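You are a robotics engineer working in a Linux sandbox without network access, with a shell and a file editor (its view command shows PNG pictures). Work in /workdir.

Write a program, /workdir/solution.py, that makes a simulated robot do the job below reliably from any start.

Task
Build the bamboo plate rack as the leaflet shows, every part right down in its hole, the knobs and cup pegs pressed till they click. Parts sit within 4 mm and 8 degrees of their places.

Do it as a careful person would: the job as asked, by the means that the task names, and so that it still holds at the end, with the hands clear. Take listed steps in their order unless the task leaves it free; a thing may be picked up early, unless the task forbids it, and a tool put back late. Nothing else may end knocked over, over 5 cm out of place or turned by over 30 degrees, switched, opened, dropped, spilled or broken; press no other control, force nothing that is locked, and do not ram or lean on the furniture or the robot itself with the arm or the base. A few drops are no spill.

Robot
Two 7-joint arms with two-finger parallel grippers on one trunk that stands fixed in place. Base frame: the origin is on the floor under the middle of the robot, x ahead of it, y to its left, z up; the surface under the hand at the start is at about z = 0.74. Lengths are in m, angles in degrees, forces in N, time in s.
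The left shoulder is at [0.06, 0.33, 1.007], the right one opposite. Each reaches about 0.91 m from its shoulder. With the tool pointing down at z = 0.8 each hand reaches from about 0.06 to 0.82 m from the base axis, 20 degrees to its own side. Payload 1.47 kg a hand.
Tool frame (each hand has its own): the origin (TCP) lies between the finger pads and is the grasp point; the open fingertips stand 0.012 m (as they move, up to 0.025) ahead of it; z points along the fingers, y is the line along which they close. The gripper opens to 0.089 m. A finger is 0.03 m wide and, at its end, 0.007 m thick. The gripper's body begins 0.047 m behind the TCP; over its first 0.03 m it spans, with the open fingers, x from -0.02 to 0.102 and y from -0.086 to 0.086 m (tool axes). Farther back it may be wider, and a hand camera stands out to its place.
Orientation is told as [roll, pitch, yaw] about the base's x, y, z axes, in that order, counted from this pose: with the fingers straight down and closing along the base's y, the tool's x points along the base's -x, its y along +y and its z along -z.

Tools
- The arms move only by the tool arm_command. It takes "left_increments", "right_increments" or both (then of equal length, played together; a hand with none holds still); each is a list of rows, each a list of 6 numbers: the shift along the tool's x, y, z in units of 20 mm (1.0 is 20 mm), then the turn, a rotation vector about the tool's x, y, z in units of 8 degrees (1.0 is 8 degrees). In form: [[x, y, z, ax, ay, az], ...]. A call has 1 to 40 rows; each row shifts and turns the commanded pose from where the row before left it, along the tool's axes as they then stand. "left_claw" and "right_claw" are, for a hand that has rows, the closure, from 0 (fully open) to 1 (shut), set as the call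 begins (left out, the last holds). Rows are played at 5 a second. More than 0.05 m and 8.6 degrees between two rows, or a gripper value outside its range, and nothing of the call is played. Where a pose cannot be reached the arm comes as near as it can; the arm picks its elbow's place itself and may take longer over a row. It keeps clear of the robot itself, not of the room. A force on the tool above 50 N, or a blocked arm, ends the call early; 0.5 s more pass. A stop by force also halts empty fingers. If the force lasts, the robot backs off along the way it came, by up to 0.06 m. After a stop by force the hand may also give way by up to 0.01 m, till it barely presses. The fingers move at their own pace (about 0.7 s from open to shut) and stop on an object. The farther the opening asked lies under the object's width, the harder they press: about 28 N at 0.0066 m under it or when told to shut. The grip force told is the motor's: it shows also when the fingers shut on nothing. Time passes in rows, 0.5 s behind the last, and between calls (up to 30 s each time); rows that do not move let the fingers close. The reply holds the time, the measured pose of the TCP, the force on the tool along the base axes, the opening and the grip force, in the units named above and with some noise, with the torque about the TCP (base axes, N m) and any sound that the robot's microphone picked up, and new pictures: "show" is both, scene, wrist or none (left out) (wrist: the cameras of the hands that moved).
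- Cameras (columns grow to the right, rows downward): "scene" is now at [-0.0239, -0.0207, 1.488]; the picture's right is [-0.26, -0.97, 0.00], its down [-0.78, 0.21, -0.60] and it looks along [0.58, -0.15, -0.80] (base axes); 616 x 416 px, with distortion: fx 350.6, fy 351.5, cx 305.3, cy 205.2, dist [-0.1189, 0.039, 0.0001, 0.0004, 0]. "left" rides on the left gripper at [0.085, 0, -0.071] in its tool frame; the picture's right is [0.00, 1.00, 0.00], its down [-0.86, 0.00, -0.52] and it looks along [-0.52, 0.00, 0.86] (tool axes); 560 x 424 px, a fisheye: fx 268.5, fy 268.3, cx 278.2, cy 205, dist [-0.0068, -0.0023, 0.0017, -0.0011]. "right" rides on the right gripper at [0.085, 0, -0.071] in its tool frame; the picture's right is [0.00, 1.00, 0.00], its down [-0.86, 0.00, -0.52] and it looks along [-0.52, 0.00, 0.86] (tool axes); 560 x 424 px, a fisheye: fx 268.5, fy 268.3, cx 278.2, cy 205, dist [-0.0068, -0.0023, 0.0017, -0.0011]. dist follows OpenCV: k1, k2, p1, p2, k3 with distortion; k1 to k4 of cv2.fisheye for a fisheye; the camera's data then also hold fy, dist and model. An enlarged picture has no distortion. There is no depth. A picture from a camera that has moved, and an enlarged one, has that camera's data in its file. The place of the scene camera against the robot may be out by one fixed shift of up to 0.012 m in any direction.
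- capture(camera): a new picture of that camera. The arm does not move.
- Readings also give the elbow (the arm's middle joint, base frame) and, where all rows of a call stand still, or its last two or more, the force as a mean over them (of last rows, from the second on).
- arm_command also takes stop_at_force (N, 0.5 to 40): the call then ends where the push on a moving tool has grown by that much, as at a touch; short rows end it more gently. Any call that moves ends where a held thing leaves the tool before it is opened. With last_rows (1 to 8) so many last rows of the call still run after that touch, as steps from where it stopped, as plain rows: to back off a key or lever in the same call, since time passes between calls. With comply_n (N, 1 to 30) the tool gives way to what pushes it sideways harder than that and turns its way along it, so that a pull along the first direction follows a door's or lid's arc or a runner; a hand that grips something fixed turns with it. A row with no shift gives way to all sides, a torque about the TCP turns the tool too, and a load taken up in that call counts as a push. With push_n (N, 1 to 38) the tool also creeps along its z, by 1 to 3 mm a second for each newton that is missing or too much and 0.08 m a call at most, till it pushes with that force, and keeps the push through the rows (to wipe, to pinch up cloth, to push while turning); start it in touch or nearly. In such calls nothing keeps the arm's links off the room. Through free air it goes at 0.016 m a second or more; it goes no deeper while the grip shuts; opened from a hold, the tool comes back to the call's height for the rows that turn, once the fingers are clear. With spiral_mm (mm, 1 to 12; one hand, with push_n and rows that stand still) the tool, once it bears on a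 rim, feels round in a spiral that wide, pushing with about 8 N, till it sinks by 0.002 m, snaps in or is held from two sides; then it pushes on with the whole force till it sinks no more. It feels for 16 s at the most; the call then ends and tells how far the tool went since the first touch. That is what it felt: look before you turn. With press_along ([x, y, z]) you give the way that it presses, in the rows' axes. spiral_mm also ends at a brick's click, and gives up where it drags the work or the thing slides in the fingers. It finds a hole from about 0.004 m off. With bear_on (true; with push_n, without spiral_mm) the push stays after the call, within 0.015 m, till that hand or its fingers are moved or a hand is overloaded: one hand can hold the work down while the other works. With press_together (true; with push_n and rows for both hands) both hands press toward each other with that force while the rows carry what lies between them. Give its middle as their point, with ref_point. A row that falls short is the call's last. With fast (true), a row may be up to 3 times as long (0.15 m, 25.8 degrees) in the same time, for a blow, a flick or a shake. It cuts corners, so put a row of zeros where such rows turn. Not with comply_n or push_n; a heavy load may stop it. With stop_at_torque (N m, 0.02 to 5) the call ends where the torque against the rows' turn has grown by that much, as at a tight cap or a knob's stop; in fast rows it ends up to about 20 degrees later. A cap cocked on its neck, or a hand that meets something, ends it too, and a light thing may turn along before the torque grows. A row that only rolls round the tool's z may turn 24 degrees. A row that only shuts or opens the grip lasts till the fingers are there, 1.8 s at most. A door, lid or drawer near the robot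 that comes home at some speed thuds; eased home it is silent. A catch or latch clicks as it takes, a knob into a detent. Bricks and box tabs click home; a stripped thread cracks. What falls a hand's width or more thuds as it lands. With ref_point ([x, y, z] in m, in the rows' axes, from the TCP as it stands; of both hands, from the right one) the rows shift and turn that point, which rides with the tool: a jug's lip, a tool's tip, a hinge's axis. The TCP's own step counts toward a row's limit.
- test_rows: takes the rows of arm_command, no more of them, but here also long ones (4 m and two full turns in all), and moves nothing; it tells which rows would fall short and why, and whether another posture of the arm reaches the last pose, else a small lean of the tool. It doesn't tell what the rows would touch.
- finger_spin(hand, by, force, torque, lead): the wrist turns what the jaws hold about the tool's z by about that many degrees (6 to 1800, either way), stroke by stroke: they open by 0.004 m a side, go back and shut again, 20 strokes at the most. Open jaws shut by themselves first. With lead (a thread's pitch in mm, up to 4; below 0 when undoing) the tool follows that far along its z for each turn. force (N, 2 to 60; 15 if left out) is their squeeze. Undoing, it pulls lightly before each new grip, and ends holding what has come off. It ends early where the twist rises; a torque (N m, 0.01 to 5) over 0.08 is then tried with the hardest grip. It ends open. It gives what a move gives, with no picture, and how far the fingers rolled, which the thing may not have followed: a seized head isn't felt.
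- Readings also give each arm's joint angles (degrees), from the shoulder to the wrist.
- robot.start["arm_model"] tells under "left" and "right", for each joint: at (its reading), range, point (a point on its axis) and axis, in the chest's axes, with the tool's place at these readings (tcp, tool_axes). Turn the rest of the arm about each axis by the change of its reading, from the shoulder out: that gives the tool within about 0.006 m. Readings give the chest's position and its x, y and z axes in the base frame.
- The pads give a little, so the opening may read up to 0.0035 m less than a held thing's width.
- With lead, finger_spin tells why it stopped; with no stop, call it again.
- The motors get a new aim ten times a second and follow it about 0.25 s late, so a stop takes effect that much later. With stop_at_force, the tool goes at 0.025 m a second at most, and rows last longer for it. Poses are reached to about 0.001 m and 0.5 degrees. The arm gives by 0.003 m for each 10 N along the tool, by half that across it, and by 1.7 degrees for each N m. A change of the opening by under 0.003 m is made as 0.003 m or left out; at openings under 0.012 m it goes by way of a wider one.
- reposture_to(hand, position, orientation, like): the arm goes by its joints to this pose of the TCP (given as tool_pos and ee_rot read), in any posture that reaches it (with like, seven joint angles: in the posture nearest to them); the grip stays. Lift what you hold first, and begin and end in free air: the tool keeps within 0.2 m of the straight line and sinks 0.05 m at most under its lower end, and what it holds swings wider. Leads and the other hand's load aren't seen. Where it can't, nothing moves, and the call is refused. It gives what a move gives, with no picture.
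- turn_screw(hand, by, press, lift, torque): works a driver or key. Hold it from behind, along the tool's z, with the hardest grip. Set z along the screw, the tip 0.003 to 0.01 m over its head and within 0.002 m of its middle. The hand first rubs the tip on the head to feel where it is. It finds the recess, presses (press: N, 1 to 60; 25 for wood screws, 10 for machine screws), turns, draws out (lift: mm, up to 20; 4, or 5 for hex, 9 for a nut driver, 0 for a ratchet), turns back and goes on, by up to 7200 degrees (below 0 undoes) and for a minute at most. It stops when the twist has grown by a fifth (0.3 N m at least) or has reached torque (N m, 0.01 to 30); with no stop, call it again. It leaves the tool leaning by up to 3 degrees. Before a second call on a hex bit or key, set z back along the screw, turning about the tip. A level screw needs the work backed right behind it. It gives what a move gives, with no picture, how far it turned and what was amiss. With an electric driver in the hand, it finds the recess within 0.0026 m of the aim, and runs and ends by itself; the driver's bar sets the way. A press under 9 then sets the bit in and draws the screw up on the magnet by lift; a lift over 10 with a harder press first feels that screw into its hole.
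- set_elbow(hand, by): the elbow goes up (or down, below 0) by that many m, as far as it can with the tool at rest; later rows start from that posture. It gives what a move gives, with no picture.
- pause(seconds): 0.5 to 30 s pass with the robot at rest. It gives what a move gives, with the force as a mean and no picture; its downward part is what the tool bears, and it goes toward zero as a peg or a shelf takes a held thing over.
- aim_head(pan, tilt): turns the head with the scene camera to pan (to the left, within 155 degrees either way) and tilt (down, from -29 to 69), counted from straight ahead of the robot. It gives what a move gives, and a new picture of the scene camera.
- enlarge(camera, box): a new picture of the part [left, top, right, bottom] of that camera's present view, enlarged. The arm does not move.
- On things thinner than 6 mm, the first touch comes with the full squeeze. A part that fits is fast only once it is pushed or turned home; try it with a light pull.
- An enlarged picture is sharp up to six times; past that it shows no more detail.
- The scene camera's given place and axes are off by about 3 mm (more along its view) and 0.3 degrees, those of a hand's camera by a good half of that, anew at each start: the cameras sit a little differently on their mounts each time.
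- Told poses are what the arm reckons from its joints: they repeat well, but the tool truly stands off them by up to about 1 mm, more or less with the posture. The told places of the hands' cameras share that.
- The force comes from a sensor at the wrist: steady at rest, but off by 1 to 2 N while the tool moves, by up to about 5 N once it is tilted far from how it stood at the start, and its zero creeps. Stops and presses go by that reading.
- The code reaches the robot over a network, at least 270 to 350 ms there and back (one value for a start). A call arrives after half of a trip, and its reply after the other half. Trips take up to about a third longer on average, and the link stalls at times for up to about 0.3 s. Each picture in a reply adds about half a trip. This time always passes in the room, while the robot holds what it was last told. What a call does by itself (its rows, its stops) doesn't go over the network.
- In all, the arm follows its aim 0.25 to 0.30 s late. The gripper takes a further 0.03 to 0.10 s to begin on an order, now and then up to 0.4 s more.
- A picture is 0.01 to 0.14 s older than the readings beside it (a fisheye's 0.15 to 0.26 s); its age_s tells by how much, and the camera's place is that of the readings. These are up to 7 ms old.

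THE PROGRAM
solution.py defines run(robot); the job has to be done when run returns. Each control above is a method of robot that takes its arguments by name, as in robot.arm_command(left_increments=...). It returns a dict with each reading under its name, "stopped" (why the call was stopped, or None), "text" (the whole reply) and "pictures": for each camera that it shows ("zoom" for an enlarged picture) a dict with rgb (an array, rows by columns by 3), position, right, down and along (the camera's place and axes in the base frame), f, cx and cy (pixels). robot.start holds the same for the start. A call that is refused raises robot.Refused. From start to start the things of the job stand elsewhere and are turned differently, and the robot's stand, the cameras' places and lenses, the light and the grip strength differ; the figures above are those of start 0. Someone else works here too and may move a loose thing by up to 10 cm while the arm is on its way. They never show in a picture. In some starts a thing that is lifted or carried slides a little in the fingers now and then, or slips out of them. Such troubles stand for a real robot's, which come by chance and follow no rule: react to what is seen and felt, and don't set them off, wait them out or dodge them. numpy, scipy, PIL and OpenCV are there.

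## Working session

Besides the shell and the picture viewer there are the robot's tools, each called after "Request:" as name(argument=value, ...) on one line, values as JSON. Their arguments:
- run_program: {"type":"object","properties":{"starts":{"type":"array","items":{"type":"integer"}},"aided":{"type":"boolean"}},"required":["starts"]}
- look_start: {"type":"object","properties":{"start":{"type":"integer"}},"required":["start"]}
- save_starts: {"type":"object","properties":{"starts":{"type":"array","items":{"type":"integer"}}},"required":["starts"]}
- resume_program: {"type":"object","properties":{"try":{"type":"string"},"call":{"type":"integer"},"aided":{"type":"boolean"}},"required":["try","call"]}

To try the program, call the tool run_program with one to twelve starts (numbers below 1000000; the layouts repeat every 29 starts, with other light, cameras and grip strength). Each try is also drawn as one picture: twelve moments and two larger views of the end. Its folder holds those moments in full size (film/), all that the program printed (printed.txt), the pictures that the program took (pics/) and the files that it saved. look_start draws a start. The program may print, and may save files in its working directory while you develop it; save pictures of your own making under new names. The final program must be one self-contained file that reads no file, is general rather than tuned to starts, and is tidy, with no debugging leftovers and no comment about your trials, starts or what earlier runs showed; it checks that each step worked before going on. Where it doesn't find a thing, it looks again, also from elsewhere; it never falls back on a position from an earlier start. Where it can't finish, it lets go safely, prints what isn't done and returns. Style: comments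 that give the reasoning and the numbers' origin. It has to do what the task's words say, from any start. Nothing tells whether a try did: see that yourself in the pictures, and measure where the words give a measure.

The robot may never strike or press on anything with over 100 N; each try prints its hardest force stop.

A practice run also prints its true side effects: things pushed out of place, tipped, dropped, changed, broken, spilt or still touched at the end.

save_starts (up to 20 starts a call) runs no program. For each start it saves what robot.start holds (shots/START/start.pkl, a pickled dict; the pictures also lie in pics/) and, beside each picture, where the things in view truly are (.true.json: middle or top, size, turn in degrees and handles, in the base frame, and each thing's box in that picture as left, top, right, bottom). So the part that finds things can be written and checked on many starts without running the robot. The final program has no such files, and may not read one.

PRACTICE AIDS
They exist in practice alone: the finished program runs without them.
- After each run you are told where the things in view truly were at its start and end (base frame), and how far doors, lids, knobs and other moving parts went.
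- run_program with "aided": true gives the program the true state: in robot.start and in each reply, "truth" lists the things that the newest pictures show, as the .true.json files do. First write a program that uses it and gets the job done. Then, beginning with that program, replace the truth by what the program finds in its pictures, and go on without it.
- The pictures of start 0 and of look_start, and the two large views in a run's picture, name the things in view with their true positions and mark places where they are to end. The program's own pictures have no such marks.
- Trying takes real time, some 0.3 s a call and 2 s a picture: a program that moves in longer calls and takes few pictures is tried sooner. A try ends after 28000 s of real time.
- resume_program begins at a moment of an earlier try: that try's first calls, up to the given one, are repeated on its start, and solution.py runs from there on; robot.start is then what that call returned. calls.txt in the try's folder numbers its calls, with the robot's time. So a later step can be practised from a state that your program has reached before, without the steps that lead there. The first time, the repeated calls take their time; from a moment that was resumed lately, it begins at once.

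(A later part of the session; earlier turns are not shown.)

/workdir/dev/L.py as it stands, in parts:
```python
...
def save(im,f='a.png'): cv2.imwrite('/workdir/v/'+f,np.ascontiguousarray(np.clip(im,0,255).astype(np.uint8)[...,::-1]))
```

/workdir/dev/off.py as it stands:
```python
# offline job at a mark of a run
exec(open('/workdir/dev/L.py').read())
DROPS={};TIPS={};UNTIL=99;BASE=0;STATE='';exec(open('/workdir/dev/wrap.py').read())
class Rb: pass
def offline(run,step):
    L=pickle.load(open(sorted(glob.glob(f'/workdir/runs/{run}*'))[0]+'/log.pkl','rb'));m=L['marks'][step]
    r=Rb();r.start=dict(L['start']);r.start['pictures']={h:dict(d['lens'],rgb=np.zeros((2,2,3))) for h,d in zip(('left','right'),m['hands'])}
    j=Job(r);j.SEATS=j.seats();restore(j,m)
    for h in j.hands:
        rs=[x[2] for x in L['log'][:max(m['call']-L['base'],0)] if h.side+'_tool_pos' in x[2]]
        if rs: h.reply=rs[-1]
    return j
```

```bash
cd /workdir && cat src/d_job.py | sed -n 1,520p
```

```text
# ----------------------------------------------------------------------------
# The parts, and how each is taken
# ----------------------------------------------------------------------------

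# pose: the tool in the part's frame; width: between the pads; cost: how much it is disliked
Grip = namedtuple("Grip", "pose width cost", defaults=[0])


def upright_grips(lowest_corner, width, tilts, yaw=0):
    """Grips from above that keep the pads' lowest corner that many mm over the part's foot."""
    tip = fingertip(width * MM)
    return [Grip(tool(z=lowest_corner * MM + tip * np.cos(t) + 16 * MM * abs(np.sin(t)), yaw=yaw * DEG, tilt=t),
                 width * MM) for t in np.array(tilts) * DEG]


def lying_grips(places, width, depths, yaw=0, tilts=(0, 20, 35, -20, -35), leans=(90,), turns=(0,), cost=0):
    """Grips from above of a part that is turned about its z and then laid over by those angles.

    The pads reach one of the `depths` below one of the `places` on the part; all in mm. The first
    of each is the best.
    """
    grips = []
    for place, depth, lean, turn, half_turn in product(places, depths, leans, turns, (0, 180)):
        lying = pose(pitch=lean * DEG) @ pose(yaw=turn * DEG) @ pose(*np.negative(place) * MM)
        dislike = cost + (place != places[0]) + (depth != depths[0]) + (lean != leans[0])
        grips += [Grip(inv(lying) @ grip.pose, grip.width, dislike)
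                  for grip in upright_grips(-depth, width, tilts, yaw + half_turn)]
    return grips


class Kind:
    """What is known of a kind of part; sizes in mm.

    turns: the turns about its z that leave it alike.  depth: how far it goes into its seat.
    hover: height of its foot over the seat's rim for the last look.  catch: how far over its
    seat it stands once it is safely in its hole.  clicks: whether it has to be pressed home.
    outline: what is fitted in pictures.  spread: the opening with which the fingertips push on it.
    """

    def __init__(self, name, shape, grips, turns, depth, hover, catch, clicks=False, outline=None, spread=0):
        self.name, self.shape, self.outline, self.grips = name, shape, outline or shape, grips
        self.turns, self.clicks = [pose(yaw=a * DEG) for a in turns], clicks
        self.depth, self.hover, self.catch, self.spread = depth * MM, hover * MM, catch * MM, spread * MM
        # Tool poses for a push on its top; tilted fingers push with their lowest edge.
        yaw = yaw_of(grips[0].pose @ inv(tool()))
        self.pushes = [tool(yaw=yaw, tilt=t * DEG) @ pose(x=-15 * MM * np.sign(t), z=-fingertip(self.spread) - MM)
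                       for t in (0, 8, 15, 22)]


ANY_TURN, HALF_TURNS = range(0, 360, 15), (0, 180)
TILTS = (0, 8, 15, 22, 30)   # a tilt adds reach, and keeps the wrist off the leaflet
POSTS = Kind("post", POST, upright_grips(74, 18, TILTS), ANY_TURN, 18, 20, 9)
# The rail is taken by its middle, or beside that if something is in the way or the seat is far off.
RAIL_GRIPS = [Grip(pose(y=y * MM) @ grip.pose, grip.width, abs(y) / 15)
              for grip in upright_grips(3, 26, (0, 8, 15, 22, -8), yaw=90) for y in (0, 40, -40, 70, -70)]
RAILS = Kind("cup rail", RAIL, RAIL_GRIPS, HALF_TURNS, 24, 12, 12, outline=Holes(RAIL.post_holes + RAIL.peg_holes))
# Knobs and pegs slide in as far as their snap, 2 mm and 5 mm over the seat.
KNOBS = Kind("knob", KNOB, upright_grips(2.5, 24, TILTS), ANY_TURN, 8, 25, 4.5, clicks=True)
PEGS = Kind("cup peg", PEG, upright_grips(20, 14, TILTS), ANY_TURN, 11, 18, 8, clicks=True)
# A hoop's round bar lies 9 mm behind the fingertips. The hand is rolled about the bar, or its
# camera would see the hoop edge-on.
HOOPS = Kind("hoop", HOOP, [Grip(tool(z=HOOP.bar, tilt=t * DEG, roll=r * DEG) @ pose(z=-15 * MM), 8 * MM)
                            for r in (-20, -12, 12, 20) for t in (0, 10, -10)], HALF_TURNS, 16, 15, 8)
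# In a tight corner the pot is pinched by its wall, 16 mm deep; the flat pads stay 11 mm apart there.
WALL_GRIPS = [Grip(tool(0, y * MM, 77 * MM, tilt=t * DEG) @ pose(z=-16 * MM), 11 * MM, 2)
              for y in (19.5, -19.5) for t in (0, 12, 22)]
POTS = Kind("pot", POT, upright_grips(55, 50, (0, 10, 20)) + WALL_GRIPS, ANY_TURN, 16, 25, 8, spread=42)


def rolls(grip_pose):
    """Poses of the tool, 5 degrees apart, as it rolls round a hoop's bar to 20 degrees short of upright."""
    bar, roll = pose(z=HOOP.bar), np.arctan2(grip_pose[1, 2], -grip_pose[2, 2])
    return [bar @ pose(roll=angle - roll) @ inv(bar) @ grip_pose
            for angle in span(roll, np.sign(roll) * 20 * DEG, 5 * DEG)]


# For a part that has fallen over: its grips, and the lean at which it is set down again. From
# there a knob and the rail drop onto their bases, and the hand needn't turn so far. A grip of
# endless cost serves only to lay the part down better, as for a knob that rests on its dome.
RIGHTING = {
    POSTS: (lying_grips([(0, 0, z) for z in (75, 95, 45, 20)], 18, (7, 3)), 0),
    RAILS: (lying_grips([(0, y, 8) for y in (0, 60, -60)], 16, (-3, -7), 90, [0])
            + lying_grips([(0, y, 8) for y in (0, 60, -60)], 16, (-3, -7), 90, [0], (70, 110), cost=np.inf), 45),
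    KNOBS: (lying_grips([(0, 0, 11)], 24, (10, 4)) + lying_grips([(0, 0, 6)], 24, [4], 0, [0], [135], cost=np.inf), 30),
    PEGS: (lying_grips([(0, 0, z) for z in (40, 55, 25)], 14, (5, 2.5)), 0),
    HOOPS: (lying_grips([(x, 0, 89) for x in (0, 15, -15)], 8, [2], 90, [0], (90, 70, 50), [90])
            + lying_grips([(x, 0, 89) for x in (0, 20, -20)], 8, [2], 90, [0], (110, 130, 150), [90], np.inf)
            + lying_grips([(x, 0, z) for x in (40, -40) for z in (50, 20)], 8, [2], 0, (0, 20, -20), [90],
                          (90, 65, 115), np.inf), 0),
    POTS: (lying_grips([(0, 0, 45)], 50, (16, 8)), 0)}


class Thing:
    """Something on the bench. It may sit on another thing, and then moves with that.

    finder(views, region) gives its (score, pose); a score under `sure` calls for another look.
    """

    def __init__(self, name, balls, finder=None, sure=0.0):
        self.name, self.balls, self.finder, self.sure = name, balls, finder, sure
        self.parent = self.local = self.kind = None
        self.astray = False               # whether it was put in badly or has fallen

    @property
    def pose(self):
        return self.local if self.parent is None else self.parent.pose @ self.local

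    @pose.setter
    def pose(self, T):
        self.local = T if self.parent is None else inv(self.parent.pose) @ T


class Part(Thing):
    def __init__(self, kind, finder=None, sure=0.0):
        super().__init__(kind.name, kind.shape.balls, finder, sure)
        self.kind = kind
        self.sunk = 0.0                   # how deep it stands in a hole
        self.seat = None                  # the seat that it was put in
        self.misses = []                  # poses of the tool at which a grip of it failed

    @property
    def lies(self):
        return lean_of(self.pose) > 35 * DEG

    def come_loose(self, T, sunk=0.0):
        self.stand_in(None, T, sunk)
        self.seat, self.astray = None, True

    def stand_in(self, parent, local, sunk):
        self.parent, self.local, self.sunk = parent, local, sunk
        return self


def level(T, z):
    return pose(T[0, 3], T[1, 3], z, yaw_of(T))


# ----------------------------------------------------------------------------
# The bench: where things are, and how the hands get about between them
# ----------------------------------------------------------------------------

BENCH = ((0.2, 0.85), (-0.7, 0.55))       # the part of the bench that the arms reach
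LOOKOUT = 1.08                            # height of the TCP for wide looks: over the leaflet
# Each hand's wide looks (x, y), for the first search and for a second from elsewhere.
LOOKOUTS = {"left": [[(0.38, 0.36), (0.42, 0.1)], [(0.46, 0.26), (0.34, 0.04)]],
            "right": [[(0.36, -0.46), (0.42, -0.22)], [(0.46, -0.38), (0.34, -0.08)]]}


class Bench:
    def __init__(self, robot):
        self.left, self.right = self.hands = Hand(robot, "left"), Hand(robot, "right")
        # Each `sure` lies midway between the thing's score and that of anything else on the bench.
        self.frame = Thing("frame", FRAME_BALLS, find_frame, 0.55)
        self.leaflet = Thing("leaflet", LEAFLET_BALLS, self.find_leaflet, 0.3)
        self.wall = Thing("wall", WALL_BALLS)
        self.rail = Part(RAILS, find_rail, 0.6)
        self.things = []
        self.ground = None                # lines round all that stood on the bench at first

    def find_leaflet(self, views, _):
        """It stands close behind the frame."""
        return find_leaflet(views, self.frame.pose[:2, 3:] + [[0.09, 0.3], [-0.25, 0.15]])

    def add_knob(self, views):
        def finder(views, region):
            return find_knob(views, region, [t.pose for t in self.things if t.kind is KNOBS and t is not knob])

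        knob = Part(KNOBS, finder, 0.33)
        self.add(knob, views)

    def add_stand(self, name, balls, items, sure, views):
        def finder(views, region):
            own = [part for part in parts if part.parent is stand]
            score, T = find_stand(views, region, [(part.kind.shape, part.local) for part in own])
            # The rack, or its picture on the leaflet, may pass for a last part, but no stand fits there.
            others = self.obstacles(stand, self.wall, *own)
            return score * (gap_between(placed_balls(T, balls), others) > -15 * MM), T

        stand = Thing(name, balls, finder, sure)
        parts = [Part(kind).stand_in(stand, spot, STAND_TOP - spot[2, 3]) for kind, spot in items]
        self.add(stand, views)
        self.things += parts

    def add(self, thing, views):
        score, thing.pose = thing.finder(views, BENCH)
        if score < thing.sure and not self.find_again(thing, near=False):
            raise Trouble(f"the {thing.name} can't be found")
        self.things.append(thing)

    def survey(self):
        for hand in self.hands:
            hand.swing(self.rest(hand), hand.arm.posture(self.rest(hand)))
        left, right = [self.wide_views(hand, LOOKOUTS[hand.side][0]) for hand in self.hands]
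        for thing in (self.frame, self.leaflet, self.rail):
            self.add(thing, left[1:] + right[1:])
        self.add_stand("hoop stand", HOOP_STAND_BALLS, [(HOOPS, s) for s in HOOP_SPOTS], 0.3, left)
        self.add_stand("peg stand", PEG_STAND_BALLS,
                       [(POSTS, s) for s in POST_SPOTS] + [(PEGS, s) for s in PEG_SPOTS], 0.4, right)
        self.add_knob(left + right)
        self.add_knob(left + right)
        self.add(Part(POTS, find_pot, 0.5), left + right)
        self.find_bounds()

    def find_bounds(self):
        """The bench holds the leaflet's base plate and reaches 35 mm past the other things; the
        wall may begin right behind it."""
        points = np.vstack([apply(t.pose, t.balls[:, :3]) for t in self.things if t is not self.leaflet])
        self.ground = ConvexHull(points[:, :2]).equations
        self.wall.pose = pose(max(self.leaflet.pose[0, 3] + LEAFLET_DEPTH, points[:, 0].max() + 0.035), 0, TABLE)
        self.things.append(self.wall)

    def look_for(self, thing):
        """Finds a thing that was missed. A part that hasn't simply been moved was knocked askew."""
        if not thing.astray:
            before, found = thing.pose, self.find_again(thing.parent or thing)
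            if thing.kind and np.linalg.norm((thing.pose - before)[:2, 3]) < 8 * MM:
                thing.come_loose(thing.pose)
            elif not found:
                raise Trouble(f"the {thing.name} can't be found")
        if thing.astray:
            self.find_fallen(thing)

    def find_again(self, thing, near=True):
        """Looks within 13 cm of the thing's place (it may be moved by 10), then over the whole
        bench from elsewhere, and last from close by at the likeliest place; tells if it is found."""
        likeliest = thing.pose
        for closely in [True] * near + [False, True]:
            if closely:
                spot = likeliest[:2, 3]
                hand, middle = self.lookout(spot)
                aside = 0.06 * unit(middle - hand.arm.shoulder[:2])[::-1] * [1, -1]
                views, region = self.wide_views(hand, [middle + aside, middle - aside]), spot[:, None] + [-0.13, 0.13]
            else:
                views, region = [v for h in self.hands for v in self.wide_views(h, LOOKOUTS[h.side][1])], BENCH
            score, likeliest = thing.finder(views, region)
            if score >= thing.sure:
                thing.pose = likeliest
                return True
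        return False

    def find_fallen(self, part):
        """Looks from three sides at where a part fell, and else at the likeliest place on the
        bench. It may lie anyhow: its colour gives some poses, and its edges decide among them."""
        kind, spot = part.kind, part.pose @ pose(z=part.kind.shape.height / 2)
        for attempt in range(4):
            (hand, middle), views = self.lookout(spot[:2, 3]), []
            for wind in (30, 120, 210):
                self.travel(hand, self.facing(hand, *middle, 1.02, wind * DEG), WIDE_OPEN)
                views.append(hand.zoom(ring(*spot[:2, 3], FRAME_TOP, 0.2, 8)))
                views[-1].hidden = self.hider(hand, part)
            fit = self.fit_fallen(part, views, spot[:2, 3:] + [-0.15, 0.15])
            if fit.support > 0.65:        # true finds have 0.7 to 1, chance likenesses up to 0.6
                part.come_loose(fit.pose)
                before, spot = spot, fit.pose @ pose(z=kind.shape.height / 2)
                if np.linalg.norm((spot - before)[:2, 3]) < 0.09:      # else not all three saw it well
                    return
            else:
                views = [v for h in self.hands for v in self.wide_views(h, LOOKOUTS[h.side][attempt % 2])]
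                self.mark_strays(part, views)
                spot = find_stray(views, kind.shape, BENCH, 1)[0][1]
        raise Trouble(f"the fallen {part.name} can't be found")

    def mark_strays(self, part, views):
        """Marks what has the part's colour and isn't a known thing; returns those things' balls."""
        colour = part.kind.shape.look
        known = [placed_balls(t.pose, t.balls) for t in self.things
                 if t in (self.leaflet, self.wall) or t.kind and t.kind.shape.look == colour and t is not part]
        known = np.vstack(known + [placed_balls(self.frame.pose, FRAME_WOOD)] * (colour == "wood"))
        for view in views:
            mark_strays(view, colour, known)
        return known

    def fit_fallen(self, part, views, region):
        shape, known = part.kind.shape, self.mark_strays(part, views)

        def free(T):                      # else it is a known thing that looks like the part
            return gap_between(placed_balls(T, part.balls), known) > -6 * MM and stray_share(views, shape, T) > 0.06

        found = [T for _, T in find_stray(views, shape, region, 12)]
        guesses = sorted(found[:30], key=lambda T: not free(T))[:14]
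        guesses += [tip_stray(views, shape, T) for T in guesses[:6]] + [T for T in found if T[2, 2] > 0.9][:3]
        reach = 12 * MM if shape is RAIL else 4 * MM
        fits = [Fit(views, shape, T, [3 * MM] * 3 + [4 * DEG] * 3, {0: reach, 1: reach, 2: 6 * MM},
                    pose(*apply(T, [0, 0, shape.height / 2]))) for T in guesses]
        best = max(fits, key=lambda fit: (free(fit.pose), fit.support + sum(map(fit.contrast, views))))
        best.support *= free(best.pose)
        if shape in (RAIL, KNOB):
            best.pose = which_way_up(views, shape, best.pose)
        if lean_of(best.pose) < 6 * DEG and abs(best.pose[2, 3] - TABLE) < 5 * MM:
            best.pose = level(best.pose, TABLE)
        elif isinstance(shape, Turned):   # turn its x downward
            best.pose = best.pose @ pose(yaw=np.arctan2(-best.pose[2, 1], -best.pose[2, 0]))
        return best

    def lookout(self, spot):
        """The nearer hand, and a place for it near the spot, well within reach and before the leaflet."""
        hand = min(self.hands, key=lambda h: np.linalg.norm(spot - h.arm.shoulder[:2]))
        away = spot - hand.arm.shoulder[:2]
        middle = hand.arm.shoulder[:2] + unit(away) * np.clip(np.linalg.norm(away) - 0.04, 0.3, 0.52)
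        limit = self.leaflet.pose[0, 3] - 0.08 if self.leaflet in self.things else 0.43
        return hand, np.minimum(middle, [limit, 1])

    def wide_views(self, hand, spots):
        views = []
        for x, y in spots:
            self.travel(hand, self.facing(hand, x, y, LOOKOUT), None if hand.load else WIDE_OPEN)
            views.append(hand.look())
        return views

    def calibrate(self, hand):
        """A camera sits up to 3 mm off its told place, and the holes have 0.5 mm of play. So the
        frame's holes are seen from three sides, and one pose of the frame and one correction
        of the camera are fitted to all three pictures."""
        holes, matches = Holes(frame_holes()), []
        away = self.frame.pose[:2, 3] - hand.arm.shoulder[:2]
        spot = hand.arm.shoulder[:2] + unit(away) * min(np.linalg.norm(away) - 0.04, 0.6)
        for wind, z in ((30, 0.97), (120, 0.97), (210, 1.0)):
            self.travel(hand, self.facing(hand, *spot, z, wind * DEG), WIDE_OPEN)
            view = hand.zoom(apply(self.frame.pose, holes.points))
            view.hidden = self.hider(hand, self.frame)
            fit = Fit([view], holes, self.frame.pose, (5 * MM, 5 * MM, 3 * MM, 0.5 * DEG, 0.5 * DEG, 3 * DEG),
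                      {0: 12 * MM, 1: 12 * MM, 5: 3 * DEG})
            found = level(fit.pose, FRAME_TOP)
            if fit.support < 0.6 or (matches and np.linalg.norm((found - self.frame.pose)[:2, 3]) > 8 * MM):
                raise Trouble("the frame isn't where it was", self.frame)
            matches += fit.matches
            self.frame.pose = found

        def errors(x):
            frame, residuals = self.frame.pose @ pose(x[0], x[1], 0, x[2]), []
            for (view, points, pixels, across), slip in zip(matches, x[9:].reshape(-1, 6)):
                seen = view.project(apply(frame, points), view.told @ twist(x[3:9]) @ twist(slip))
                residuals.append(((seen - pixels) * across).sum(axis=1) / 0.6)
            # The mount errs by about 2 mm and 0.2 degrees, the arm by 0.3 mm from pose to pose.
            prior = [2 * MM] * 3 + [0.2 * DEG] * 3 + ([0.3 * MM] * 3 + [0.04 * DEG] * 3) * len(matches)
            return np.concatenate(residuals + [x[3:] / prior])

        x = least_squares(errors, np.zeros(9 + 6 * len(matches)), x_scale=MM).x
        hand.correction = twist(x[3:9])
        self.frame.pose = self.frame.pose @ pose(x[0], x[1], 0, x[2])

    def obstacles(self, *skip):
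        skip += tuple(hand.load for hand in self.hands)
        things = [placed_balls(t.pose, t.balls) for t in self.things if t not in skip]
        return np.vstack(things + [hand.arm.base for hand in self.hands])

    def hider(self, hand, *skip, floor=0.0):
        """What the hand's camera can't see: behind the fingers, behind other things, under `floor`."""
        balls, to_tool = self.obstacles(*skip), inv(hand.now)
        if hand.load is not None and hand.load not in skip:
            balls = np.vstack([balls, placed_balls(hand.now @ hand.held, hand.load.balls)])
        boxes = hand_boxes(hand.opening - 2 * MM)[:11]    # narrower: an outline along the pads tells nothing

        def hidden(eye, points):
            ends = np.vstack([points, eye])
            near = balls[box_gaps(np.array([[ends.min(axis=0), ends.max(axis=0)]]), balls[:, :3]) < balls[:, 3]]
            rays, centres = unit(points - eye), near[:, :3] - eye
            ahead = np.minimum(rays @ centres.T, np.linalg.norm(points - eye, axis=1)[:, None])
            behind_ball = ((centres ** 2).sum(axis=1) + ahead * (ahead - 2 * rays @ centres.T) < near[:, 3] ** 2)
            start = apply(to_tool, eye)
            share = (boxes - start) / (apply(to_tool, points) - start + 1e-9)[:, None, None]
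            enter, leave = share.min(axis=2).max(axis=2), share.max(axis=2).min(axis=2)
            return behind_ball.any(axis=1) | ((enter < leave) & (enter < 1)).any(axis=1) | (points[:, 2] < floor)

        return hidden

    def facing(self, hand, x, y, z, wind=30 * DEG):
        """Fingers down, the camera toward the shoulder but `wind` short of the last joint's stop."""
        return tool(x, y, z, np.arctan2(y - hand.arm.shoulder[1], x - hand.arm.shoulder[0]) + hand.sign * wind)

    def rest(self, hand):
        return self.facing(hand, 0.36, 0.44 * hand.sign, LOOKOUT)

    def route(self, hand, goal, opening=None):
        """The lowest clear way up, across and down, drawn back from the leaflet if need be, as a
        list of (pose, joints) from the top of the way up to the top of the way down; or None."""
        balls, arm = self.obstacles(), hand.arm
        load = None if hand.load is None else placed_balls(hand.held, hand.load.balls[::2])

        def room(T, opening=hand.opening):            # a swing may also dip toward the bench
            low = min(lowest(T, opening), np.inf if load is None else bottom(T, load))
            return min(clearance(T, opening, balls, load), low - TABLE)

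        def way_up(height):               # at full stretch the hand can only rise by drawing in
            for inward in (0, 0.03, 0.06):
                shift = np.r_[inward * unit(arm.shoulder[:2] - hand.aim[:2, 3]), max(height - hand.aim[2, 3], 0)]
                joints = arm.posture(moved(hand.aim, *shift), hand.joints)
                if joints is not None and (not inward or all(
                        room(moved(hand.aim, *some)) > 3 * MM for some in span(0 * shift, shift, 10 * MM)[1:])):
                    return moved(hand.aim, *shift), joints
            return None, None

        # The arm model is good to 6 mm in the middle of a swing and exact at its ends.
        best_gap, best = 0.5 * MM, None
        for height in span(min(hand.aim[2, 3], goal[2, 3]), 1.16, 20 * MM):
            b = moved(goal, z=max(height - goal[2, 3], 0))
            (a, first), last = way_up(height), arm.posture(b)
            if first is None or last is None:
                continue
            end_gap = min(room(a), room(b), room(b, opening or hand.opening))
            for back in (0, 0.06, 0.12):
                if end_gap <= best_gap:
                    break
                stops = [(a, first), (b, last)]
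                if back:
                    via = moved(arm.forward((first + last) / 2)[0], x=-back)
                    stops.insert(1, (via, arm.posture(via)))
                    if stops[1][1] is None:
                        continue
                way = [T for (_, p), (_, q) in zip(stops, stops[1:]) for T in arm.sweep(p, q)]
                gap = min(room(T) - min(k, len(way) - 1 - k, 4) * (1.5 * MM + back / 200) for k, T in enumerate(way))
                if gap > best_gap:
                    best_gap, best = gap, stops
                if gap >= 15 * MM:
                    return stops
        return best

    def travel(self, hand, goal, opening=None):
        """To a pose in free air, with the other hand at rest; empty fingers are set to `opening`
        on the way down."""
        other = self.left if hand is self.right else self.right
        if np.linalg.norm((other.aim - self.rest(other))[:3, 3]) > 0.02:
            self.go(other, self.rest(other))
        self.go(hand, goal, opening)

    def go(self, hand, goal, opening=None):
        turn = np.linalg.norm(untwist(goal @ inv(hand.aim))[3:])
        if np.linalg.norm((goal - hand.aim)[:2, 3]) > 15 * MM or turn > 10 * DEG:
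            hand.raise_elbow()
            stops = self.route(hand, goal, opening)
            if stops is None:
                raise Trouble(f"the {hand.side} hand has no clear way")
            if np.linalg.norm(stops[0][0] - hand.aim) > MM:
                hand.move(stops[0][0])
            for stop in stops[1:]:
                hand.swing(*stop)
        if opening is not None:
            hand.set_opening(opening)
        hand.land(goal)


def strain(hand, T, rise, opening, balls):
    """How awkward it is for the hand to come down by `rise` to T; inf if it can't.

    It counts gaps under 15 mm, an arm near its full stretch, joints within 25 degrees of their
    stops, the tool's lean, and a little for winding up the wrist.
    """
    if lowest(T, opening) < TABLE + 1.5 * MM:
        return np.inf
    gap = np.inf
    for z in (0, 20, 45, 70, 95, 120):    # all the way up, or a leaning hand would lift the rail
        gap = min(gap, clearance(moved(T, z=z * MM), opening, balls))
        if gap < MM:
            return np.inf
    low = hand.arm.posture(T)
    high = None if low is None else hand.arm.posture(moved(T, z=rise + 25 * MM), low)
    if high is None:
        return np.inf
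    slack = min(hand.arm.slack(low), hand.arm.slack(high))
    if slack < 6 * DEG:
        return np.inf
    return (4 * max(1 - gap / (15 * MM), 0) ** 2 + np.interp(hand.arm.stretch(high), (0.615, 0.637, 0.644), (0, 1, 8))
            + 2 * max(1 - slack / (25 * DEG), 0) ** 2 + (lean_of(T @ inv(tool())) / (30 * DEG)) ** 2
            + 0.2 * (1 - abs(low[6]) / np.pi) ** 2)


def rise_over(part, T, opening):
    """How far over the pose T the hand waits, so that the fingertips clear the part by 12 mm."""
    top = placed_balls(part.pose, part.balls)[:, 2:].sum(axis=1).max()
    return max(top + 12 * MM - lowest(T, opening), 30 * MM)


# ----------------------------------------------------------------------------
# The job
# ----------------------------------------------------------------------------

# kind: of the part; parent: what it goes on; local: its pose there
Seat = namedtuple("Seat", "kind parent local")
Plan = namedtuple("Plan", "cost hand part grip turn opening")


class Job(Bench):
    def seats(self):
        """In the leaflet's order. Posts, knobs and pegs lie on the right, so their left seats come
        first and get the parts that the left hand reaches. The hoops go from right to left, so that
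        the left hand never reaches over one."""
        return ([Seat(POSTS, self.frame, pose(*s, -POSTS.depth)) for s in POST_SEATS]
                + [Seat(RAILS, self.frame, pose(POST_SEATS[0][0], 0, POST_SHOULDER - POSTS.depth))]
                + [Seat(KNOBS, self.rail, pose(*h[:3])) for h in RAIL.post_holes]
                + [Seat(PEGS, self.rail, pose(h[0], h[1], h[2] - PEGS.depth)) for h in RAIL.peg_holes]
                + [Seat(HOOPS, self.frame, pose(*s, -HOOPS.depth)) for s in HOOP_SEATS[::-1]]
                + [Seat(POTS, self.frame, pose(*POT_SEAT, -POTS.depth))])

    def persist(self, action, *arguments, tries=8):
        """Tries an action again and again, each time after looking for what was missed."""
        for remaining in reversed(range(tries)):
            try:
                return action(*arguments)
            except Trouble as trouble:
                if not remaining:
                    raise
                print(f"Trying again: {trouble}.")
                if trouble.thing is not None:
                    self.persist(self.look_for, trouble.thing, tries=2)

    def fill(self, seat):
        """Goes on from wherever an earlier attempt at this seat ended."""
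        part = next((t for t in self.things if t.kind and t.seat is seat), None)
        if part is None:
            # A fallen part comes first. If it is out of reach, it may be free once its likes are gone.
            for _ in range(3):
                fallen = [t for t in self.things if t.kind is seat.kind and t.astray and t.lies]
                ready = any(h.load and not h.load.lies for h in self.hands)
                if ready or not any(self.stand_up(t, seat) for t in fallen):
                    break
            hand = next((h for h in self.hands if h.load), None) or self.take(self.choose(seat))
            part = hand.load
            felt_home = self.put(hand, seat)
```

```bash
cd /workdir && cat src/d_job.py | sed -n 521,1100p
```

```text
            if self.stands(hand, part) and felt_home:
                return
        self.push_home(part)

    # ---- taking a part ----

    def seat_strains(self, hand, seat, part, grip, higher=0.0):
        """The strain of putting the part in, for each of its turns."""
        kind, T, balls = seat.kind, seat.parent.pose @ seat.local, self.obstacles(part, seat.parent)
        return [strain(hand, T @ turn @ grip.pose, kind.depth + kind.hover + higher, grip.width + 10 * MM, balls)
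                for turn in kind.turns]

    def round_about(self, part):
        """The obstacles, with the frame's wood exact: a part may lie hard by it, or between its bars."""
        return np.vstack([self.obstacles(part, self.frame), placed_balls(self.frame.pose, FRAME_WOOD)])

    def way_out(self, part):
        """The lift that frees a part, slanted if it has fallen under the rail or a hoop; or None."""
        lift = np.array([0, 0, part.sunk + 15 * MM])
        if not part.astray or part.sunk:
            return lift
        if not part.lies:                 # it may lean in a hole, where a straight lift would jam it
            lift = part.pose[:3, 2] * (part.kind.depth + 15 * MM)
        own, balls = placed_balls(part.pose, part.balls), self.round_about(part)
        least = min(gap_between(own, balls), 0) - MM
        for length, slope, way in product(span(0, 0.1, 0.02), (1, 0.4, 0), ring(0, 0, 0, -1, 24)):
            shift = np.r_[lift + length * (way + [0, 0, slope]), 0]
            if headroom(own + shift, self.obstacles(part, self.frame)) > 4 * MM and all(
                    gap_between(own + some, balls) > least for some in span(0 * shift, shift, 5 * MM)):
                return shift[:3]
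        return None

    def takes(self, part, grips):
        """Plans for each way that a hand can take the part."""
        balls, lift = self.round_about(part), self.way_out(part)
        if lift is None:
            return
        for hand, grip, turn in product(self.hands, grips, part.kind.turns):
            # The fingers feel for what a fallen part lies on, so they need no room there.
            T = moved(part.pose @ turn @ grip.pose, z=4 * MM * part.lies)
            if T[2, 2] > -np.cos(50 * DEG) or clearance(T, grip.width, balls) < 0:
                continue
            # They come down 18 mm wider than the part, or in a tight spot 5 mm wider.
            cost, opening = min((dislike + strain(hand, T, rise_over(part, T, opening), opening, balls), opening)
                                for dislike, opening in ((0, grip.width + 18 * MM), (3, grip.width + 5 * MM)))
            if cost < np.inf and lift[:2].any():
                cost = max(cost, *(strain(hand, moved(T, *share * lift), 0, grip.width, balls) for share in (0.5, 1)))
            if cost < np.inf:
                crossing = np.clip(-5 * hand.sign * part.pose[1, 3], -0.5, 1)      # each arm keeps to its side
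                failed = sum(np.linalg.norm((T - miss)[:3, 3]) < 7 * MM and abs(T[:3, 1] @ miss[:3, 1]) > 0.9
                             for miss in part.misses)
                yield Plan(cost + crossing + 5 * failed, hand, part, grip, turn, opening)

    def has_way(self, plan):
        _, hand, part, grip, turn, opening = plan
        T = part.pose @ turn @ grip.pose
        return self.route(hand, moved(T, z=rise_over(part, T, opening)), opening)

    def plans(self, part, seat):
        """Plans with which one hand brings the part to the seat."""
        rests = {}
        for plan in self.takes(part, part.kind.grips):
            key = plan.hand, id(plan.grip)
            if key not in rests:
                rests[key] = min(self.seat_strains(plan.hand, seat, part, plan.grip))
            if rests[key] < np.inf:
                yield plan._replace(cost=plan.cost + plan.grip.cost + rests[key])

    def hand_overs(self, part, seat):
        """Plans that only take the part: `put` then sets it aside, for a hand or a grip that reaches the seat."""
        ends = (min(self.seat_strains(hand, seat, part, grip)) for hand in self.hands for grip in part.kind.grips)
        if part.kind is not HOOPS and min(ends) < np.inf:
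            for plan in self.takes(part, part.kind.grips):
                yield plan._replace(cost=plan.cost + plan.grip.cost)

    def choose(self, seat):
        """The easiest plan to which the way is clear. Of like parts one that has strayed comes first,
        then the two nearest, so that the camera needn't look past the others."""
        parts = [t for t in self.things if t.kind is seat.kind and t.seat is None]
        others = sorted((t for t in parts if not t.astray), key=lambda t: t.pose[0, 3])
        groups = [t for t in parts if t.astray and not t.lies], others[:2], others[2:]
        for planner, some in product((self.plans, self.hand_overs), groups):
            plans = sorted((plan for part in some for plan in planner(part, seat)), key=lambda plan: plan.cost)
            plan = next(filter(self.has_way, plans[:12]), None)
            if plan:
                return plan
        raise Trouble(f"no hand reaches both a {seat.kind.name} and its seat", parts[0])

    def sight(self, hand, part):
        """Measures a part, as it stands on the bench or in its stand, in an enlarged picture."""
        reach, has_front = 12 * MM, len(part.kind.turns) == 2
        view = hand.zoom(extent(part.pose, part.balls, reach))
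        view.hidden = self.hider(hand, part, part.parent, floor=part.pose[2, 3] + part.sunk - 0.5 * MM)
        # Moved along itself by one hole, the rail would still match in all but its end holes.
        fit, *shifted = [Fit([view], part.kind.outline, part.pose @ pose(y=y * MM),
                             (5 * MM, 5 * MM, 0.3 * MM, 0.15 * DEG, 0.15 * DEG, 4 * DEG * has_front),
                             {0: reach, 1: reach, **({5: 5 * DEG} if has_front else {})})
                         for y in [0] + [62, -62] * (part is self.rail)]
        if fit.support < max([0.5] + [other.support - 0.05 for other in shifted]):
            raise Trouble(f"the {part.name} isn't where it was", part)
        if part.parent is not None:       # the stand is where its parts are
            part.parent.pose = level(fit.pose @ inv(part.local), TABLE)
        part.pose = fit.pose

    def take(self, plan):
        _, hand, part, grip, turn, opening = plan
        goal, lift = part.pose @ turn @ grip.pose, self.way_out(part)
        rise = rise_over(part, goal, opening)
        self.travel(hand, moved(goal, z=rise), opening)
        if not part.lies:                 # else it has just been measured
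            self.sight(hand, part)
        goal = part.pose @ turn @ grip.pose
        hand.move(moved(goal, z=rise - 8 * MM), step=10 * MM)
        touched = hand.feel(moved(goal, z=-3 * MM), 3) if part.lies else hand.feel(goal, 5, step=5 * MM)
        before, hand.width = hand.now, grip.width
        blocked = touched and before[2, 3] > goal[2, 3] + 3.5 * MM * part.lies
        if not blocked:
            hand.grip(0)
        if blocked or not hand.holds():
            part.misses.append(goal)
            hand.grip(opening)
            hand.move(moved(goal, z=rise), step=10 * MM)
            raise Trouble(f"the fingers {'were stopped short of' if blocked else 'missed'} the {part.name}", part)
        # The pads centre the part between them; along them it stays where it stood.
        offset = (inv(before) @ goal)[:3, 3] * [1, 0, 1]
        hand.load, hand.held, hand.source = part, pose(*offset) @ inv(grip.pose), moved(part.pose @ turn, *lift)
        hand.move(moved(hand.aim, *lift), step=6 * MM)
        return hand

    # ---- a part that has fallen over ----

    def clearings(self, part, lean):
        """Poses of the part at that lean, in up to three places with room round them, which both
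        hands reach: pointing down they get 0.72 m from their shoulders."""
        balls, turn = self.obstacles(part), pose(yaw=90 * DEG * (part.kind is HOOPS))
        T = pose(pitch=lean) @ turn @ pose(z=-part.kind.shape.height / 2 * (lean > 60 * DEG))
        T = moved(T, z=TABLE - bottom(T, part.balls))

        def room(own):                    # the bench reaches 35 mm past the things on it; a hoop may overhang
            outside = (own[:, :2] @ self.ground[:, :2].T + self.ground[:, 2]).max()
            return min(gap_between(own, balls), (0.055 if part.kind is HOOPS else 0.035) - outside)

        places = [level(self.frame.pose, 0) @ pose(x, y) for x in span(-0.16, 0, 0.02) for y in span(-0.3, 0.3, 0.025)]
        places = [p for p in places if all(np.linalg.norm(p[:2, 3] - h.arm.shoulder[:2]) < 0.72 for h in self.hands)]
        poses, used = [], []
        for place in sorted(places, key=lambda place: -room(np.array([[*place[:2, 3], TABLE, 0]]))):
            if len(used) < 3 and all(np.linalg.norm(place - other) > 0.06 for other in used):
                turned = [place @ pose(yaw=yaw * DEG) @ T for yaw in range(0, 360, 15)]
                turned = [option for option in turned if room(placed_balls(option, part.balls)) > 20 * MM]
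                poses, used = poses + turned, used + [place] * bool(turned)
        return poses

    def plan_righting(self, part, seat):
        """The plan to take a lying part and the pose to set it down in: upright if any grip
        allows that, else lying as it is but where it is easy to take again; or None."""
        (grips, lean), balls = RIGHTING[part.kind], self.obstacles(part)

        def strain_at(stop, hand, grip):
            return strain(hand, moved(stop @ grip.pose, z=5 * MM), 25 * MM, grip.width + 18 * MM, balls)

        def onward(hand, grip):           # the hand that stands a hoop up takes it over the others to its seat
            if part.kind is not HOOPS or grip.cost == np.inf:
                return grip.cost
            rolled = grip._replace(pose=rolls(grip.pose)[-1])
            return grip.cost + min(self.seat_strains(hand, seat, part, rolled, HOOP.height))

        def can_roll(plan, stop):
            rolling = part.kind is HOOPS and lean_of(stop) < 45 * DEG
            return not rolling or plan.hand.arm.follows([stop @ grip for grip in rolls(plan.grip.pose)])

        def options():
            best = {}                     # of each grip its easiest turn
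            for plan in sorted(self.takes(part, grips), key=lambda plan: plan.cost):
                best.setdefault((plan.hand, id(plan.grip)), plan)
            takes = list(best.values())
            upright = sorted(((plan.cost + onward(plan.hand, plan.grip), plan) for plan in takes), key=itemgetter(0))
            stops = self.clearings(part, lean * DEG)
            yield [(cost + strain_at(stop, plan.hand, plan.grip), plan, stop)
                   for cost, plan in upright[:16] if cost < np.inf for stop in stops]
            seconds = [(hand, grip) for hand in self.hands for grip in grips if not grip.cost]
            seconds = [second for second in seconds if onward(*second) < np.inf]
            stops = [(stop, min((strain_at(stop, *second) for second in seconds), default=np.inf))
                     for stop in self.clearings(part, 90 * DEG)]
            yield [(plan.cost + later + strain_at(stop, plan.hand, plan.grip), plan, stop)
                   for plan in takes[:20] for stop, later in stops if later < np.inf]

        for some in options():
            for cost, plan, stop in sorted(some, key=itemgetter(0)):
                if cost < np.inf and can_roll(plan, stop) and self.has_way(plan):
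                    return plan, stop
        return None

    def stand_up(self, part, seat):
        """Moves a lying part a step nearer to standing; tells whether there was a way to."""
        hand = next((h for h in self.hands if h.load is part), None)
        if hand is not None:              # an earlier attempt broke off on the way
            self.put_back(hand)
        elif righting := self.plan_righting(part, seat):
            plan, stop = righting
            hand = self.take(plan)
            goal = stop @ inv(hand.held)
            self.travel(hand, moved(goal, z=25 * MM))
            hand.source = moved(stop, z=25 * MM)
            hand.feel(moved(goal, z=-10 * MM), 3)
            if part.kind is HOOPS and lean_of(stop) < 45 * DEG:
                self.roll_round_bar(hand)
                return True
            self.let_go(hand)
        else:
            return False
        self.find_fallen(part)
        return True

    def set_aside(self, hand, why):
        """Sets a badly held part down to be taken anew: in a clearing, or else, as a hoop always,
        where it was taken from."""
        part, balls = hand.load, self.obstacles()
        stops = [stop @ pose(yaw=turn * DEG) for lean in (0, 90) for stop in self.clearings(part, lean * DEG)
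                 for turn in HALF_TURNS if part.kind is not HOOPS]
        costs = [strain(hand, moved(stop @ inv(hand.held), z=5 * MM), 25 * MM, hand.width + 18 * MM, balls)
                 for stop in stops]
        if min(costs, default=np.inf) < np.inf:
            hand.source = moved(stops[np.argmin(costs)], z=25 * MM)
        self.put_back(hand)
        part.come_loose(part.pose)
        raise Trouble(f"the {part.name} {why}", part)

    def roll_round_bar(self, hand):
        """A hoop can't stand by itself. So while its feet are pressed on the bench, the hand rolls
        round its bar. The pads' friction draws the bar up to 5 mm deeper between them, and the
        hand sinks as much."""
        part, hoop = hand.load, hand.aim @ hand.held
        goals = [moved(hoop @ grip, z=-(4 + k / 3) * MM) for k, grip in enumerate(rolls(inv(hand.held)))]
        for k in range(0, len(goals), 4):
            hand.move(*goals[k:k + 4], step=2 * MM)
            hand.held = inv(hand.now) @ hoop
            hand.raise_elbow()
        hand.move(moved(hand.aim, z=30 * MM), step=6 * MM, settle=2)
        part.pose = hoop

    # ---- putting it in ----

    def fit_in_hand(self, hand, views, floor=0.0):
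        """Measures how the part sits between the fingers.

        It may have slid along them by some millimetres, and a hoop may have rolled about its
        bar, so fits are begun all along that way. One of them takes the place of the plain fit
        only if it lies on clearly sharper edges. A post or a peg may also have tipped far over
        between the pads; it is then held too loosely to be pushed in.
        """
        kind, T = hand.load.kind, views[-1].told @ inv(hand.mount)
        views = [view.as_from(views[-1], self.hider(hand, hand.load, floor=floor)) for view in views]

        def sharpness(fit):               # the newest picture counts most
            return np.average([fit.contrast(view) for view in views], weights=range(1, len(views) + 1))

        axes, roll = T @ pose(z=15 * MM), {3: 4 * DEG} if kind is HOOPS else {}
        sigma = (0.7 * MM, 0.3 * MM, 2 * MM, (2 if roll else 0.4) * DEG, 2 * DEG, 0.3 * DEG)
        fits = [Fit(views, kind.outline, T @ hand.held, [0.3 * MM] * 3 + [0.3 * DEG] * 3, axes=axes)]
        fits += [Fit(views, kind.outline, T @ pose(z=slide) @ hand.held, sigma,
                     {0: 3 * MM, 2: 1.5 * MM, 4: 5 * DEG, **roll}, axes) for slide in span(-9 * MM, 9 * MM, 3 * MM)]
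        best = max(fits, key=lambda fit: sharpness(fit) + 0.015 * (fit is fits[0]))
        slender, tipped = kind in (POSTS, PEGS), []
        if slender and best.support < 0.75:
            for z, angle, sign in product((15 * MM, 45 * MM), (12, 22, 32, 45, 60), (1, -1)):
                guess = T @ pose(z=z, pitch=sign * angle * DEG) @ pose(z=-z) @ hand.held
                tipped.append(Fit(views, kind.outline, guess, (2 * MM, *sigma[1:]),
                                  {0: 6 * MM, 2: 6 * MM, 4: 5 * DEG}, T @ pose(z=z)))
        # A truly tipped part gains about 0.2 in sharpness, a chance likeness 0.01.
        tipped = [fit for fit in tipped if fit.support > 0.6 and sharpness(fit) > sharpness(best) + 0.08]
        before, hand.held = hand.held, inv(T) @ max(tipped, key=sharpness, default=best).pose
        if slender and lean_of(inv(before) @ hand.held) > 9 * DEG:
            self.set_aside(hand, "has tipped in the fingers")

    def aim_at_seat(self, hand, seat, turn):
        """Looks from two heights at the part in the hand and at the holes round its seat."""
        kind, parent, local = seat
        holes = Holes(frame_holes() + [(*POT_SEAT, 0, 26 * MM)]) if parent is self.frame else RAILS.outline
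        if kind is RAILS:                 # the rail hides the back bar, so go by the hoops' holes
            area = np.array([[0.01, 0.08, 0], [0.01, -0.08, 0], [-0.07, 0, 0]])
        else:
            area = np.vstack([ring(*local[:2, 3], local[2, 3] + kind.depth, 0.03, 8),
                              holes.points[np.linalg.norm(holes.points[:, :2] - local[:2, 3], axis=1) < 0.075]])
        area, views = apply(parent.pose, area), []
        for height in (25 * MM, 0):
            self.travel(hand, moved(parent.pose @ local @ turn @ inv(hand.held), z=kind.depth + kind.hover + height))
            views.append(hand.zoom(np.vstack([area, extent(hand.now @ hand.held, hand.load.balls, 6 * MM)])))
            views[-1].hidden = self.hider(hand, parent, self.frame)
        self.fit_in_hand(hand, views)
        fit = Fit(views, holes, level(parent.pose, parent.pose[2, 3]),
                  (3 * MM, 3 * MM, 0.4 * MM, 0.1 * DEG, 0.1 * DEG, 0.5 * DEG),
                  {0: 7 * MM, 1: 7 * MM}, axes=pose(*area.mean(axis=0)))
        if fit.support < 0.5:
            raise Trouble("the rack isn't where it was", self.frame)
        parent.pose = fit.pose

    def put(self, hand, seat):
        """Feels the held part into its seat and lets go; tells whether it was felt to be home."""
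        part, kind = hand.load, seat.kind
        strains = self.seat_strains(hand, seat, part, Grip(inv(hand.held), hand.width))

        def goal(height=0.0):
            return moved(seat.parent.pose @ seat.local @ turn @ inv(hand.held), z=height)

        def gap():
            return hand.now[2, 3] - goal()[2, 3]

        for cost, turn in sorted(zip(strains, kind.turns), key=itemgetter(0)):
            if cost < np.inf and self.route(hand, goal(kind.depth + kind.hover + 25 * MM)):
                break
        else:
            self.set_aside(hand, "has no way to its seat as it is held")
        for attempt in range(3):
            self.aim_at_seat(hand, seat, turn)
            hand.clicked = False
            hand.move(goal(kind.depth + 8 * MM), step=6 * MM, settle=1)
            hand.feel(goal(-16 * MM), 9)
            # A spiral may tip a tall part in the fingers, so that gets a second look first.
            if gap() > (3 * MM if kind is HOOPS else kind.catch) and (attempt or kind is HOOPS):
                hand.spiral((3 + attempt) * MM)
            if kind is PEGS and gap() < kind.catch:
                hand.press(goal(), 20, lambda: hand.clicked or gap() < -1.5 * MM)
            if kind.clicks and not hand.clicked:      # it may have slid up the fingers instead
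                view = hand.zoom(extent(hand.now @ hand.held, part.balls, 6 * MM))
                self.fit_in_hand(hand, [view], floor=seat.parent.pose[2, 3] + RAIL.height - MM)
            if hand.clicked and kind.clicks or gap() < kind.catch:
                break
            hand.move(moved(hand.aim, z=kind.depth + kind.hover - gap()), step=4 * MM)
        else:
            if kind is not HOOPS:         # which would miss the holes of its stand as well
                self.set_aside(hand, "doesn't go in")
            raise Trouble("the hoop doesn't go in")
        felt_home = hand.clicked if kind.clicks else abs(gap()) < 2 * MM
        part.stand_in(seat.parent, seat.local, kind.depth)
        part.seat, part.astray, hand.load, opening = seat, False, None, hand.width + 10 * MM
        hand.grip(opening)
        hand.move(moved(hand.aim, z=rise_over(part, hand.aim, opening)), step=12 * MM, settle=3)
        return felt_home

    def stands(self, hand, part):
        """Whether a new picture shows the part in its seat. Its play lets it lean by up to 4 degrees."""
        kind, view = part.kind, hand.zoom(extent(part.pose, part.balls, 6 * MM))
        rim = part.pose @ pose(z=0 if kind in (RAILS, KNOBS) else kind.depth)
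        view.hidden = self.hider(hand, part, part.parent, self.frame, floor=rim[2, 3] - 0.5 * MM)
        leans = {POSTS: (3, 4), HOOPS: (3,), PEGS: (3, 4)}.get(kind, ())
        fit = Fit([view], kind.outline, part.pose, (MM, MM, MM, 2 * DEG, 2 * DEG, 0.3 * DEG),
                  {k: 4 * DEG for k in leans} or {0: 2 * MM, 1: 2 * MM}, axes=rim)
        if fit.support > 0.5 and kind is not RAILS:
            part.pose = fit.pose
        return fit.support > 0.5

    def push_home(self, part):
        """Presses a part down with the fingertips, and hears or feels whether it is then home.

        The pads alone hold only about 14 N along a part, and a knob's snap takes more.
        """
        kind, balls = part.kind, self.obstacles(part, part.parent)
        seated = part.parent.pose @ part.seat.local
        top = level(part.pose @ pose(z=kind.shape.height), seated[2, 3] + kind.shape.height)

        def cost(hand, T):                # the hand that is there already has just measured the part
            way = untwist(inv(hand.aim) @ T)
            return (strain(hand, moved(T, z=MM), kind.depth + 20 * MM, kind.spread, balls)
                    + 6 * np.linalg.norm(way[:3]) + 0.3 * np.linalg.norm(way[3:]))

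        hand, goal = min(((h, top @ turn @ push) for h in self.hands for push in kind.pushes for turn in kind.turns),
                         key=lambda option: cost(*option))
        above = moved(goal, z=kind.depth + 8 * MM)
        self.travel(hand, moved(above, z=12 * MM), kind.spread)
        hand.grip(kind.spread)
        hand.clicked = False
        if hand.feel(moved(goal, z=-10 * MM), 4):
            hand.press(goal, 35 if kind.clicks else 12, lambda: kind.clicks and hand.clicked)
        height = hand.now[2, 3] - goal[2, 3]
        hand.move(above, step=6 * MM)
        # The fingertips give, so a part that is home reads up to 3 mm low.
        if not (kind.clicks and hand.clicked or -6 * MM < height < 2 * MM):
            part.come_loose(level(part.pose, seated[2, 3] + max(height, 0)), max(kind.depth - height, 0))
            raise Trouble(f"the {kind.name} isn't right down")

    # ---- the end ----

    def let_go(self, hand):
        part, hand.load = hand.load, None
        part.pose = hand.aim @ hand.held
        hand.grip(hand.width + 10 * MM)
        back = hand.aim @ pose(z=-25 * MM)            # a leaning part slides off the lower finger
        hand.move(back, moved(back, z=rise_over(part, back, hand.opening)), step=8 * MM)

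    def put_back(self, hand):
        """Sets a held part down where it was taken from, or else right below."""
        part = hand.load
        try:
            self.travel(hand, hand.source @ inv(hand.held))
        except Trouble:
            pass
        hand.feel(moved(hand.aim, z=TABLE - 5 * MM - bottom(hand.aim @ hand.held, part.balls)), 5)
        self.let_go(hand)

    def clear_hands(self):
        for hand in self.hands:
            if hand.load is not None:
                self.put_back(hand)
        for hand in self.hands:
            self.go(hand, self.rest(hand))


def run(robot):
    job, done = Job(robot), 0
    seats = job.seats()
    try:
        job.survey()
        for hand in (job.right, job.left):
            job.persist(job.calibrate, hand)
        for seat in seats:
            job.persist(job.fill, seat)
            done += 1
    except Exception as trouble:          # whatever it is, a held part still has to be set down
        print(f"Stopped: {trouble}.")
    try:
        job.clear_hands()
    except (Trouble, robot.Refused) as trouble:
        print(f"The hands aren't clear: {trouble}.")
    if done < len(seats):
        print("Not fitted:", ", ".join(seat.kind.name for seat in seats[done:]))
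    else:
        print("The rack is built.")
```

```bash
cd /workdir && for d in runs/0[2-4]*; do if grep -q "slipped out" $d/printed.txt 2>/dev/null; then dr=$(grep -c "^DROPS = {.\+}" $d/solution.py); echo "$d drops=$dr | $(grep -i "slipped out" $d/printed.txt | cut -c1-70 | head -3 | tr '\n' ';') => $(grep -E "rack is built|^Stopped" $d/printed.txt | cut -c1-80)"; fi; done | tail -80; grep -n "DROPS" build.py dev/harness.py 2>/dev/null | head
```

```text
runs/020_start14 drops=0 | Trying again: the hoop has slipped out of the fingers.; => Stopped: the rack isn't where it was.
runs/020_start3 drops=0 | Trying again: the cup rail has slipped out of the fingers.; => Stopped: the cup rail can't be found.
runs/022_start5 drops=0 | Trying again: the post has slipped out of the fingers.; => Stopped: no hand reaches the fallen post.
runs/034_start15 drops=0 | Trying again: the cup peg has slipped out of the fingers.; => Stopped: no hand reaches both a cup peg and its seat.
runs/038_start31 drops=0 | Trying again: the post has slipped out of the fingers.; => The rack is built.
runs/038_start35 drops=0 | Trying again: the hoop has slipped out of the fingers.; => The rack is built.
runs/038_start36 drops=0 | Trying again: the cup rail has slipped out of the fingers.; => Stopped: the right hand has no clear way.
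runs/039_start37 drops=0 | Trying again: the cup peg has slipped out of the fingers.; => Stopped: the fallen cup peg can't be found.
runs/041_start41 drops=0 | Trying again: the cup peg has slipped out of the fingers.; => The rack is built.
runs/043_start43 drops=0 | Trying again: the cup peg has slipped out of the fingers.; => The rack is built.
runs/043_start48 drops=0 | Trying again: the hoop has slipped out of the fingers.; => The rack is built.
runs/043_start62 drops=0 | Trying again: the cup peg has slipped out of the fingers.; => The rack is built.
runs/044_start66 drops=0 | Trying again: the cup peg has slipped out of the fingers.; => The rack is built.
runs/045_start24 drops=0 | Trying again: the cup peg has slipped out of the fingers.; => The rack is built.
runs/045_start49 drops=0 | Trying again: the cup rail has slipped out of the fingers.; => Stopped: no hand reaches both a cup rail and its seat.
runs/045_start51 drops=0 | Trying again: the hoop has slipped out of the fingers.; => Stopped: no hand reaches both a hoop and its seat.
runs/048_start85 drops=0 | Trying again: the knob has slipped out of the fingers.; => The rack is built.
runs/049_start101 drops=0 | Trying again: the hoop has slipped out of the fingers.; => The rack is built.
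runs/049_start95 drops=0 | Trying again: the pot has slipped out of the fingers.; => The rack is built.
runs/049_start98 drops=0 | Trying again: the knob has slipped out of the fingers.; => Stopped: the fallen knob can't be found.
runs/049_start99 drops=0 | Trying again: the cup rail has slipped out of the fingers.; => The rack is built.
build.py:22:open('/workdir/solution.py','w').write(src+f'\nUNTIL={until}\nBASE={base}\nSTATE={state!r}\n'+open('/workdir/dev/wrap.py').read()+f'\nTIPS={__import__("os").environ.get("TIPS","{}")}\nDROPS={__import__("os").environ.get("DROPS","{}")}\n')
```

```bash
cd /workdir && ls runs/049_start98/pics | grep png | sed -n 15,34p | tr '\n' ' '; python3 - <<'E'
from PIL import Image
import glob
fs=sorted(glob.glob('runs/049_start98/pics/*.png'))
fs=[f for f in fs if 135<=int(f.split('/')[-1][:3])<=207]
print(fs)
W=Image.new('RGB',(4*400,3*310))
for i,f in enumerate(fs[:12]):
    im=Image.open(f).convert('RGB'); im.thumbnail((400,310)); W.paste(im,((i%4)*400,(i//4)*310))
W.save('/tmp/m98.png')
E
```

```text
064_zoom.png 067_zoom.png 073_zoom.png 080_zoom.png 091_zoom.png 094_zoom.png 100_zoom.png 107_zoom.png 117_zoom.png 119_zoom.png 125_zoom.png 131_zoom.png 142_zoom.png 144_zoom.png 147_zoom.png 151_zoom.png 169_zoom.png 183_zoom.png 186_zoom.png 189_zoom.png ['runs/049_start98/pics/142_zoom.png', 'runs/049_start98/pics/144_zoom.png', 'runs/049_start98/pics/147_zoom.png', 'runs/049_start98/pics/151_zoom.png', 'runs/049_start98/pics/169_zoom.png', 'runs/049_start98/pics/183_zoom.png', 'runs/049_start98/pics/186_zoom.png', 'runs/049_start98/pics/189_zoom.png', 'runs/049_start98/pics/195_left.png', 'runs/049_start98/pics/198_left.png', 'runs/049_start98/pics/203_right.png', 'runs/049_start98/pics/207_right.png']
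```

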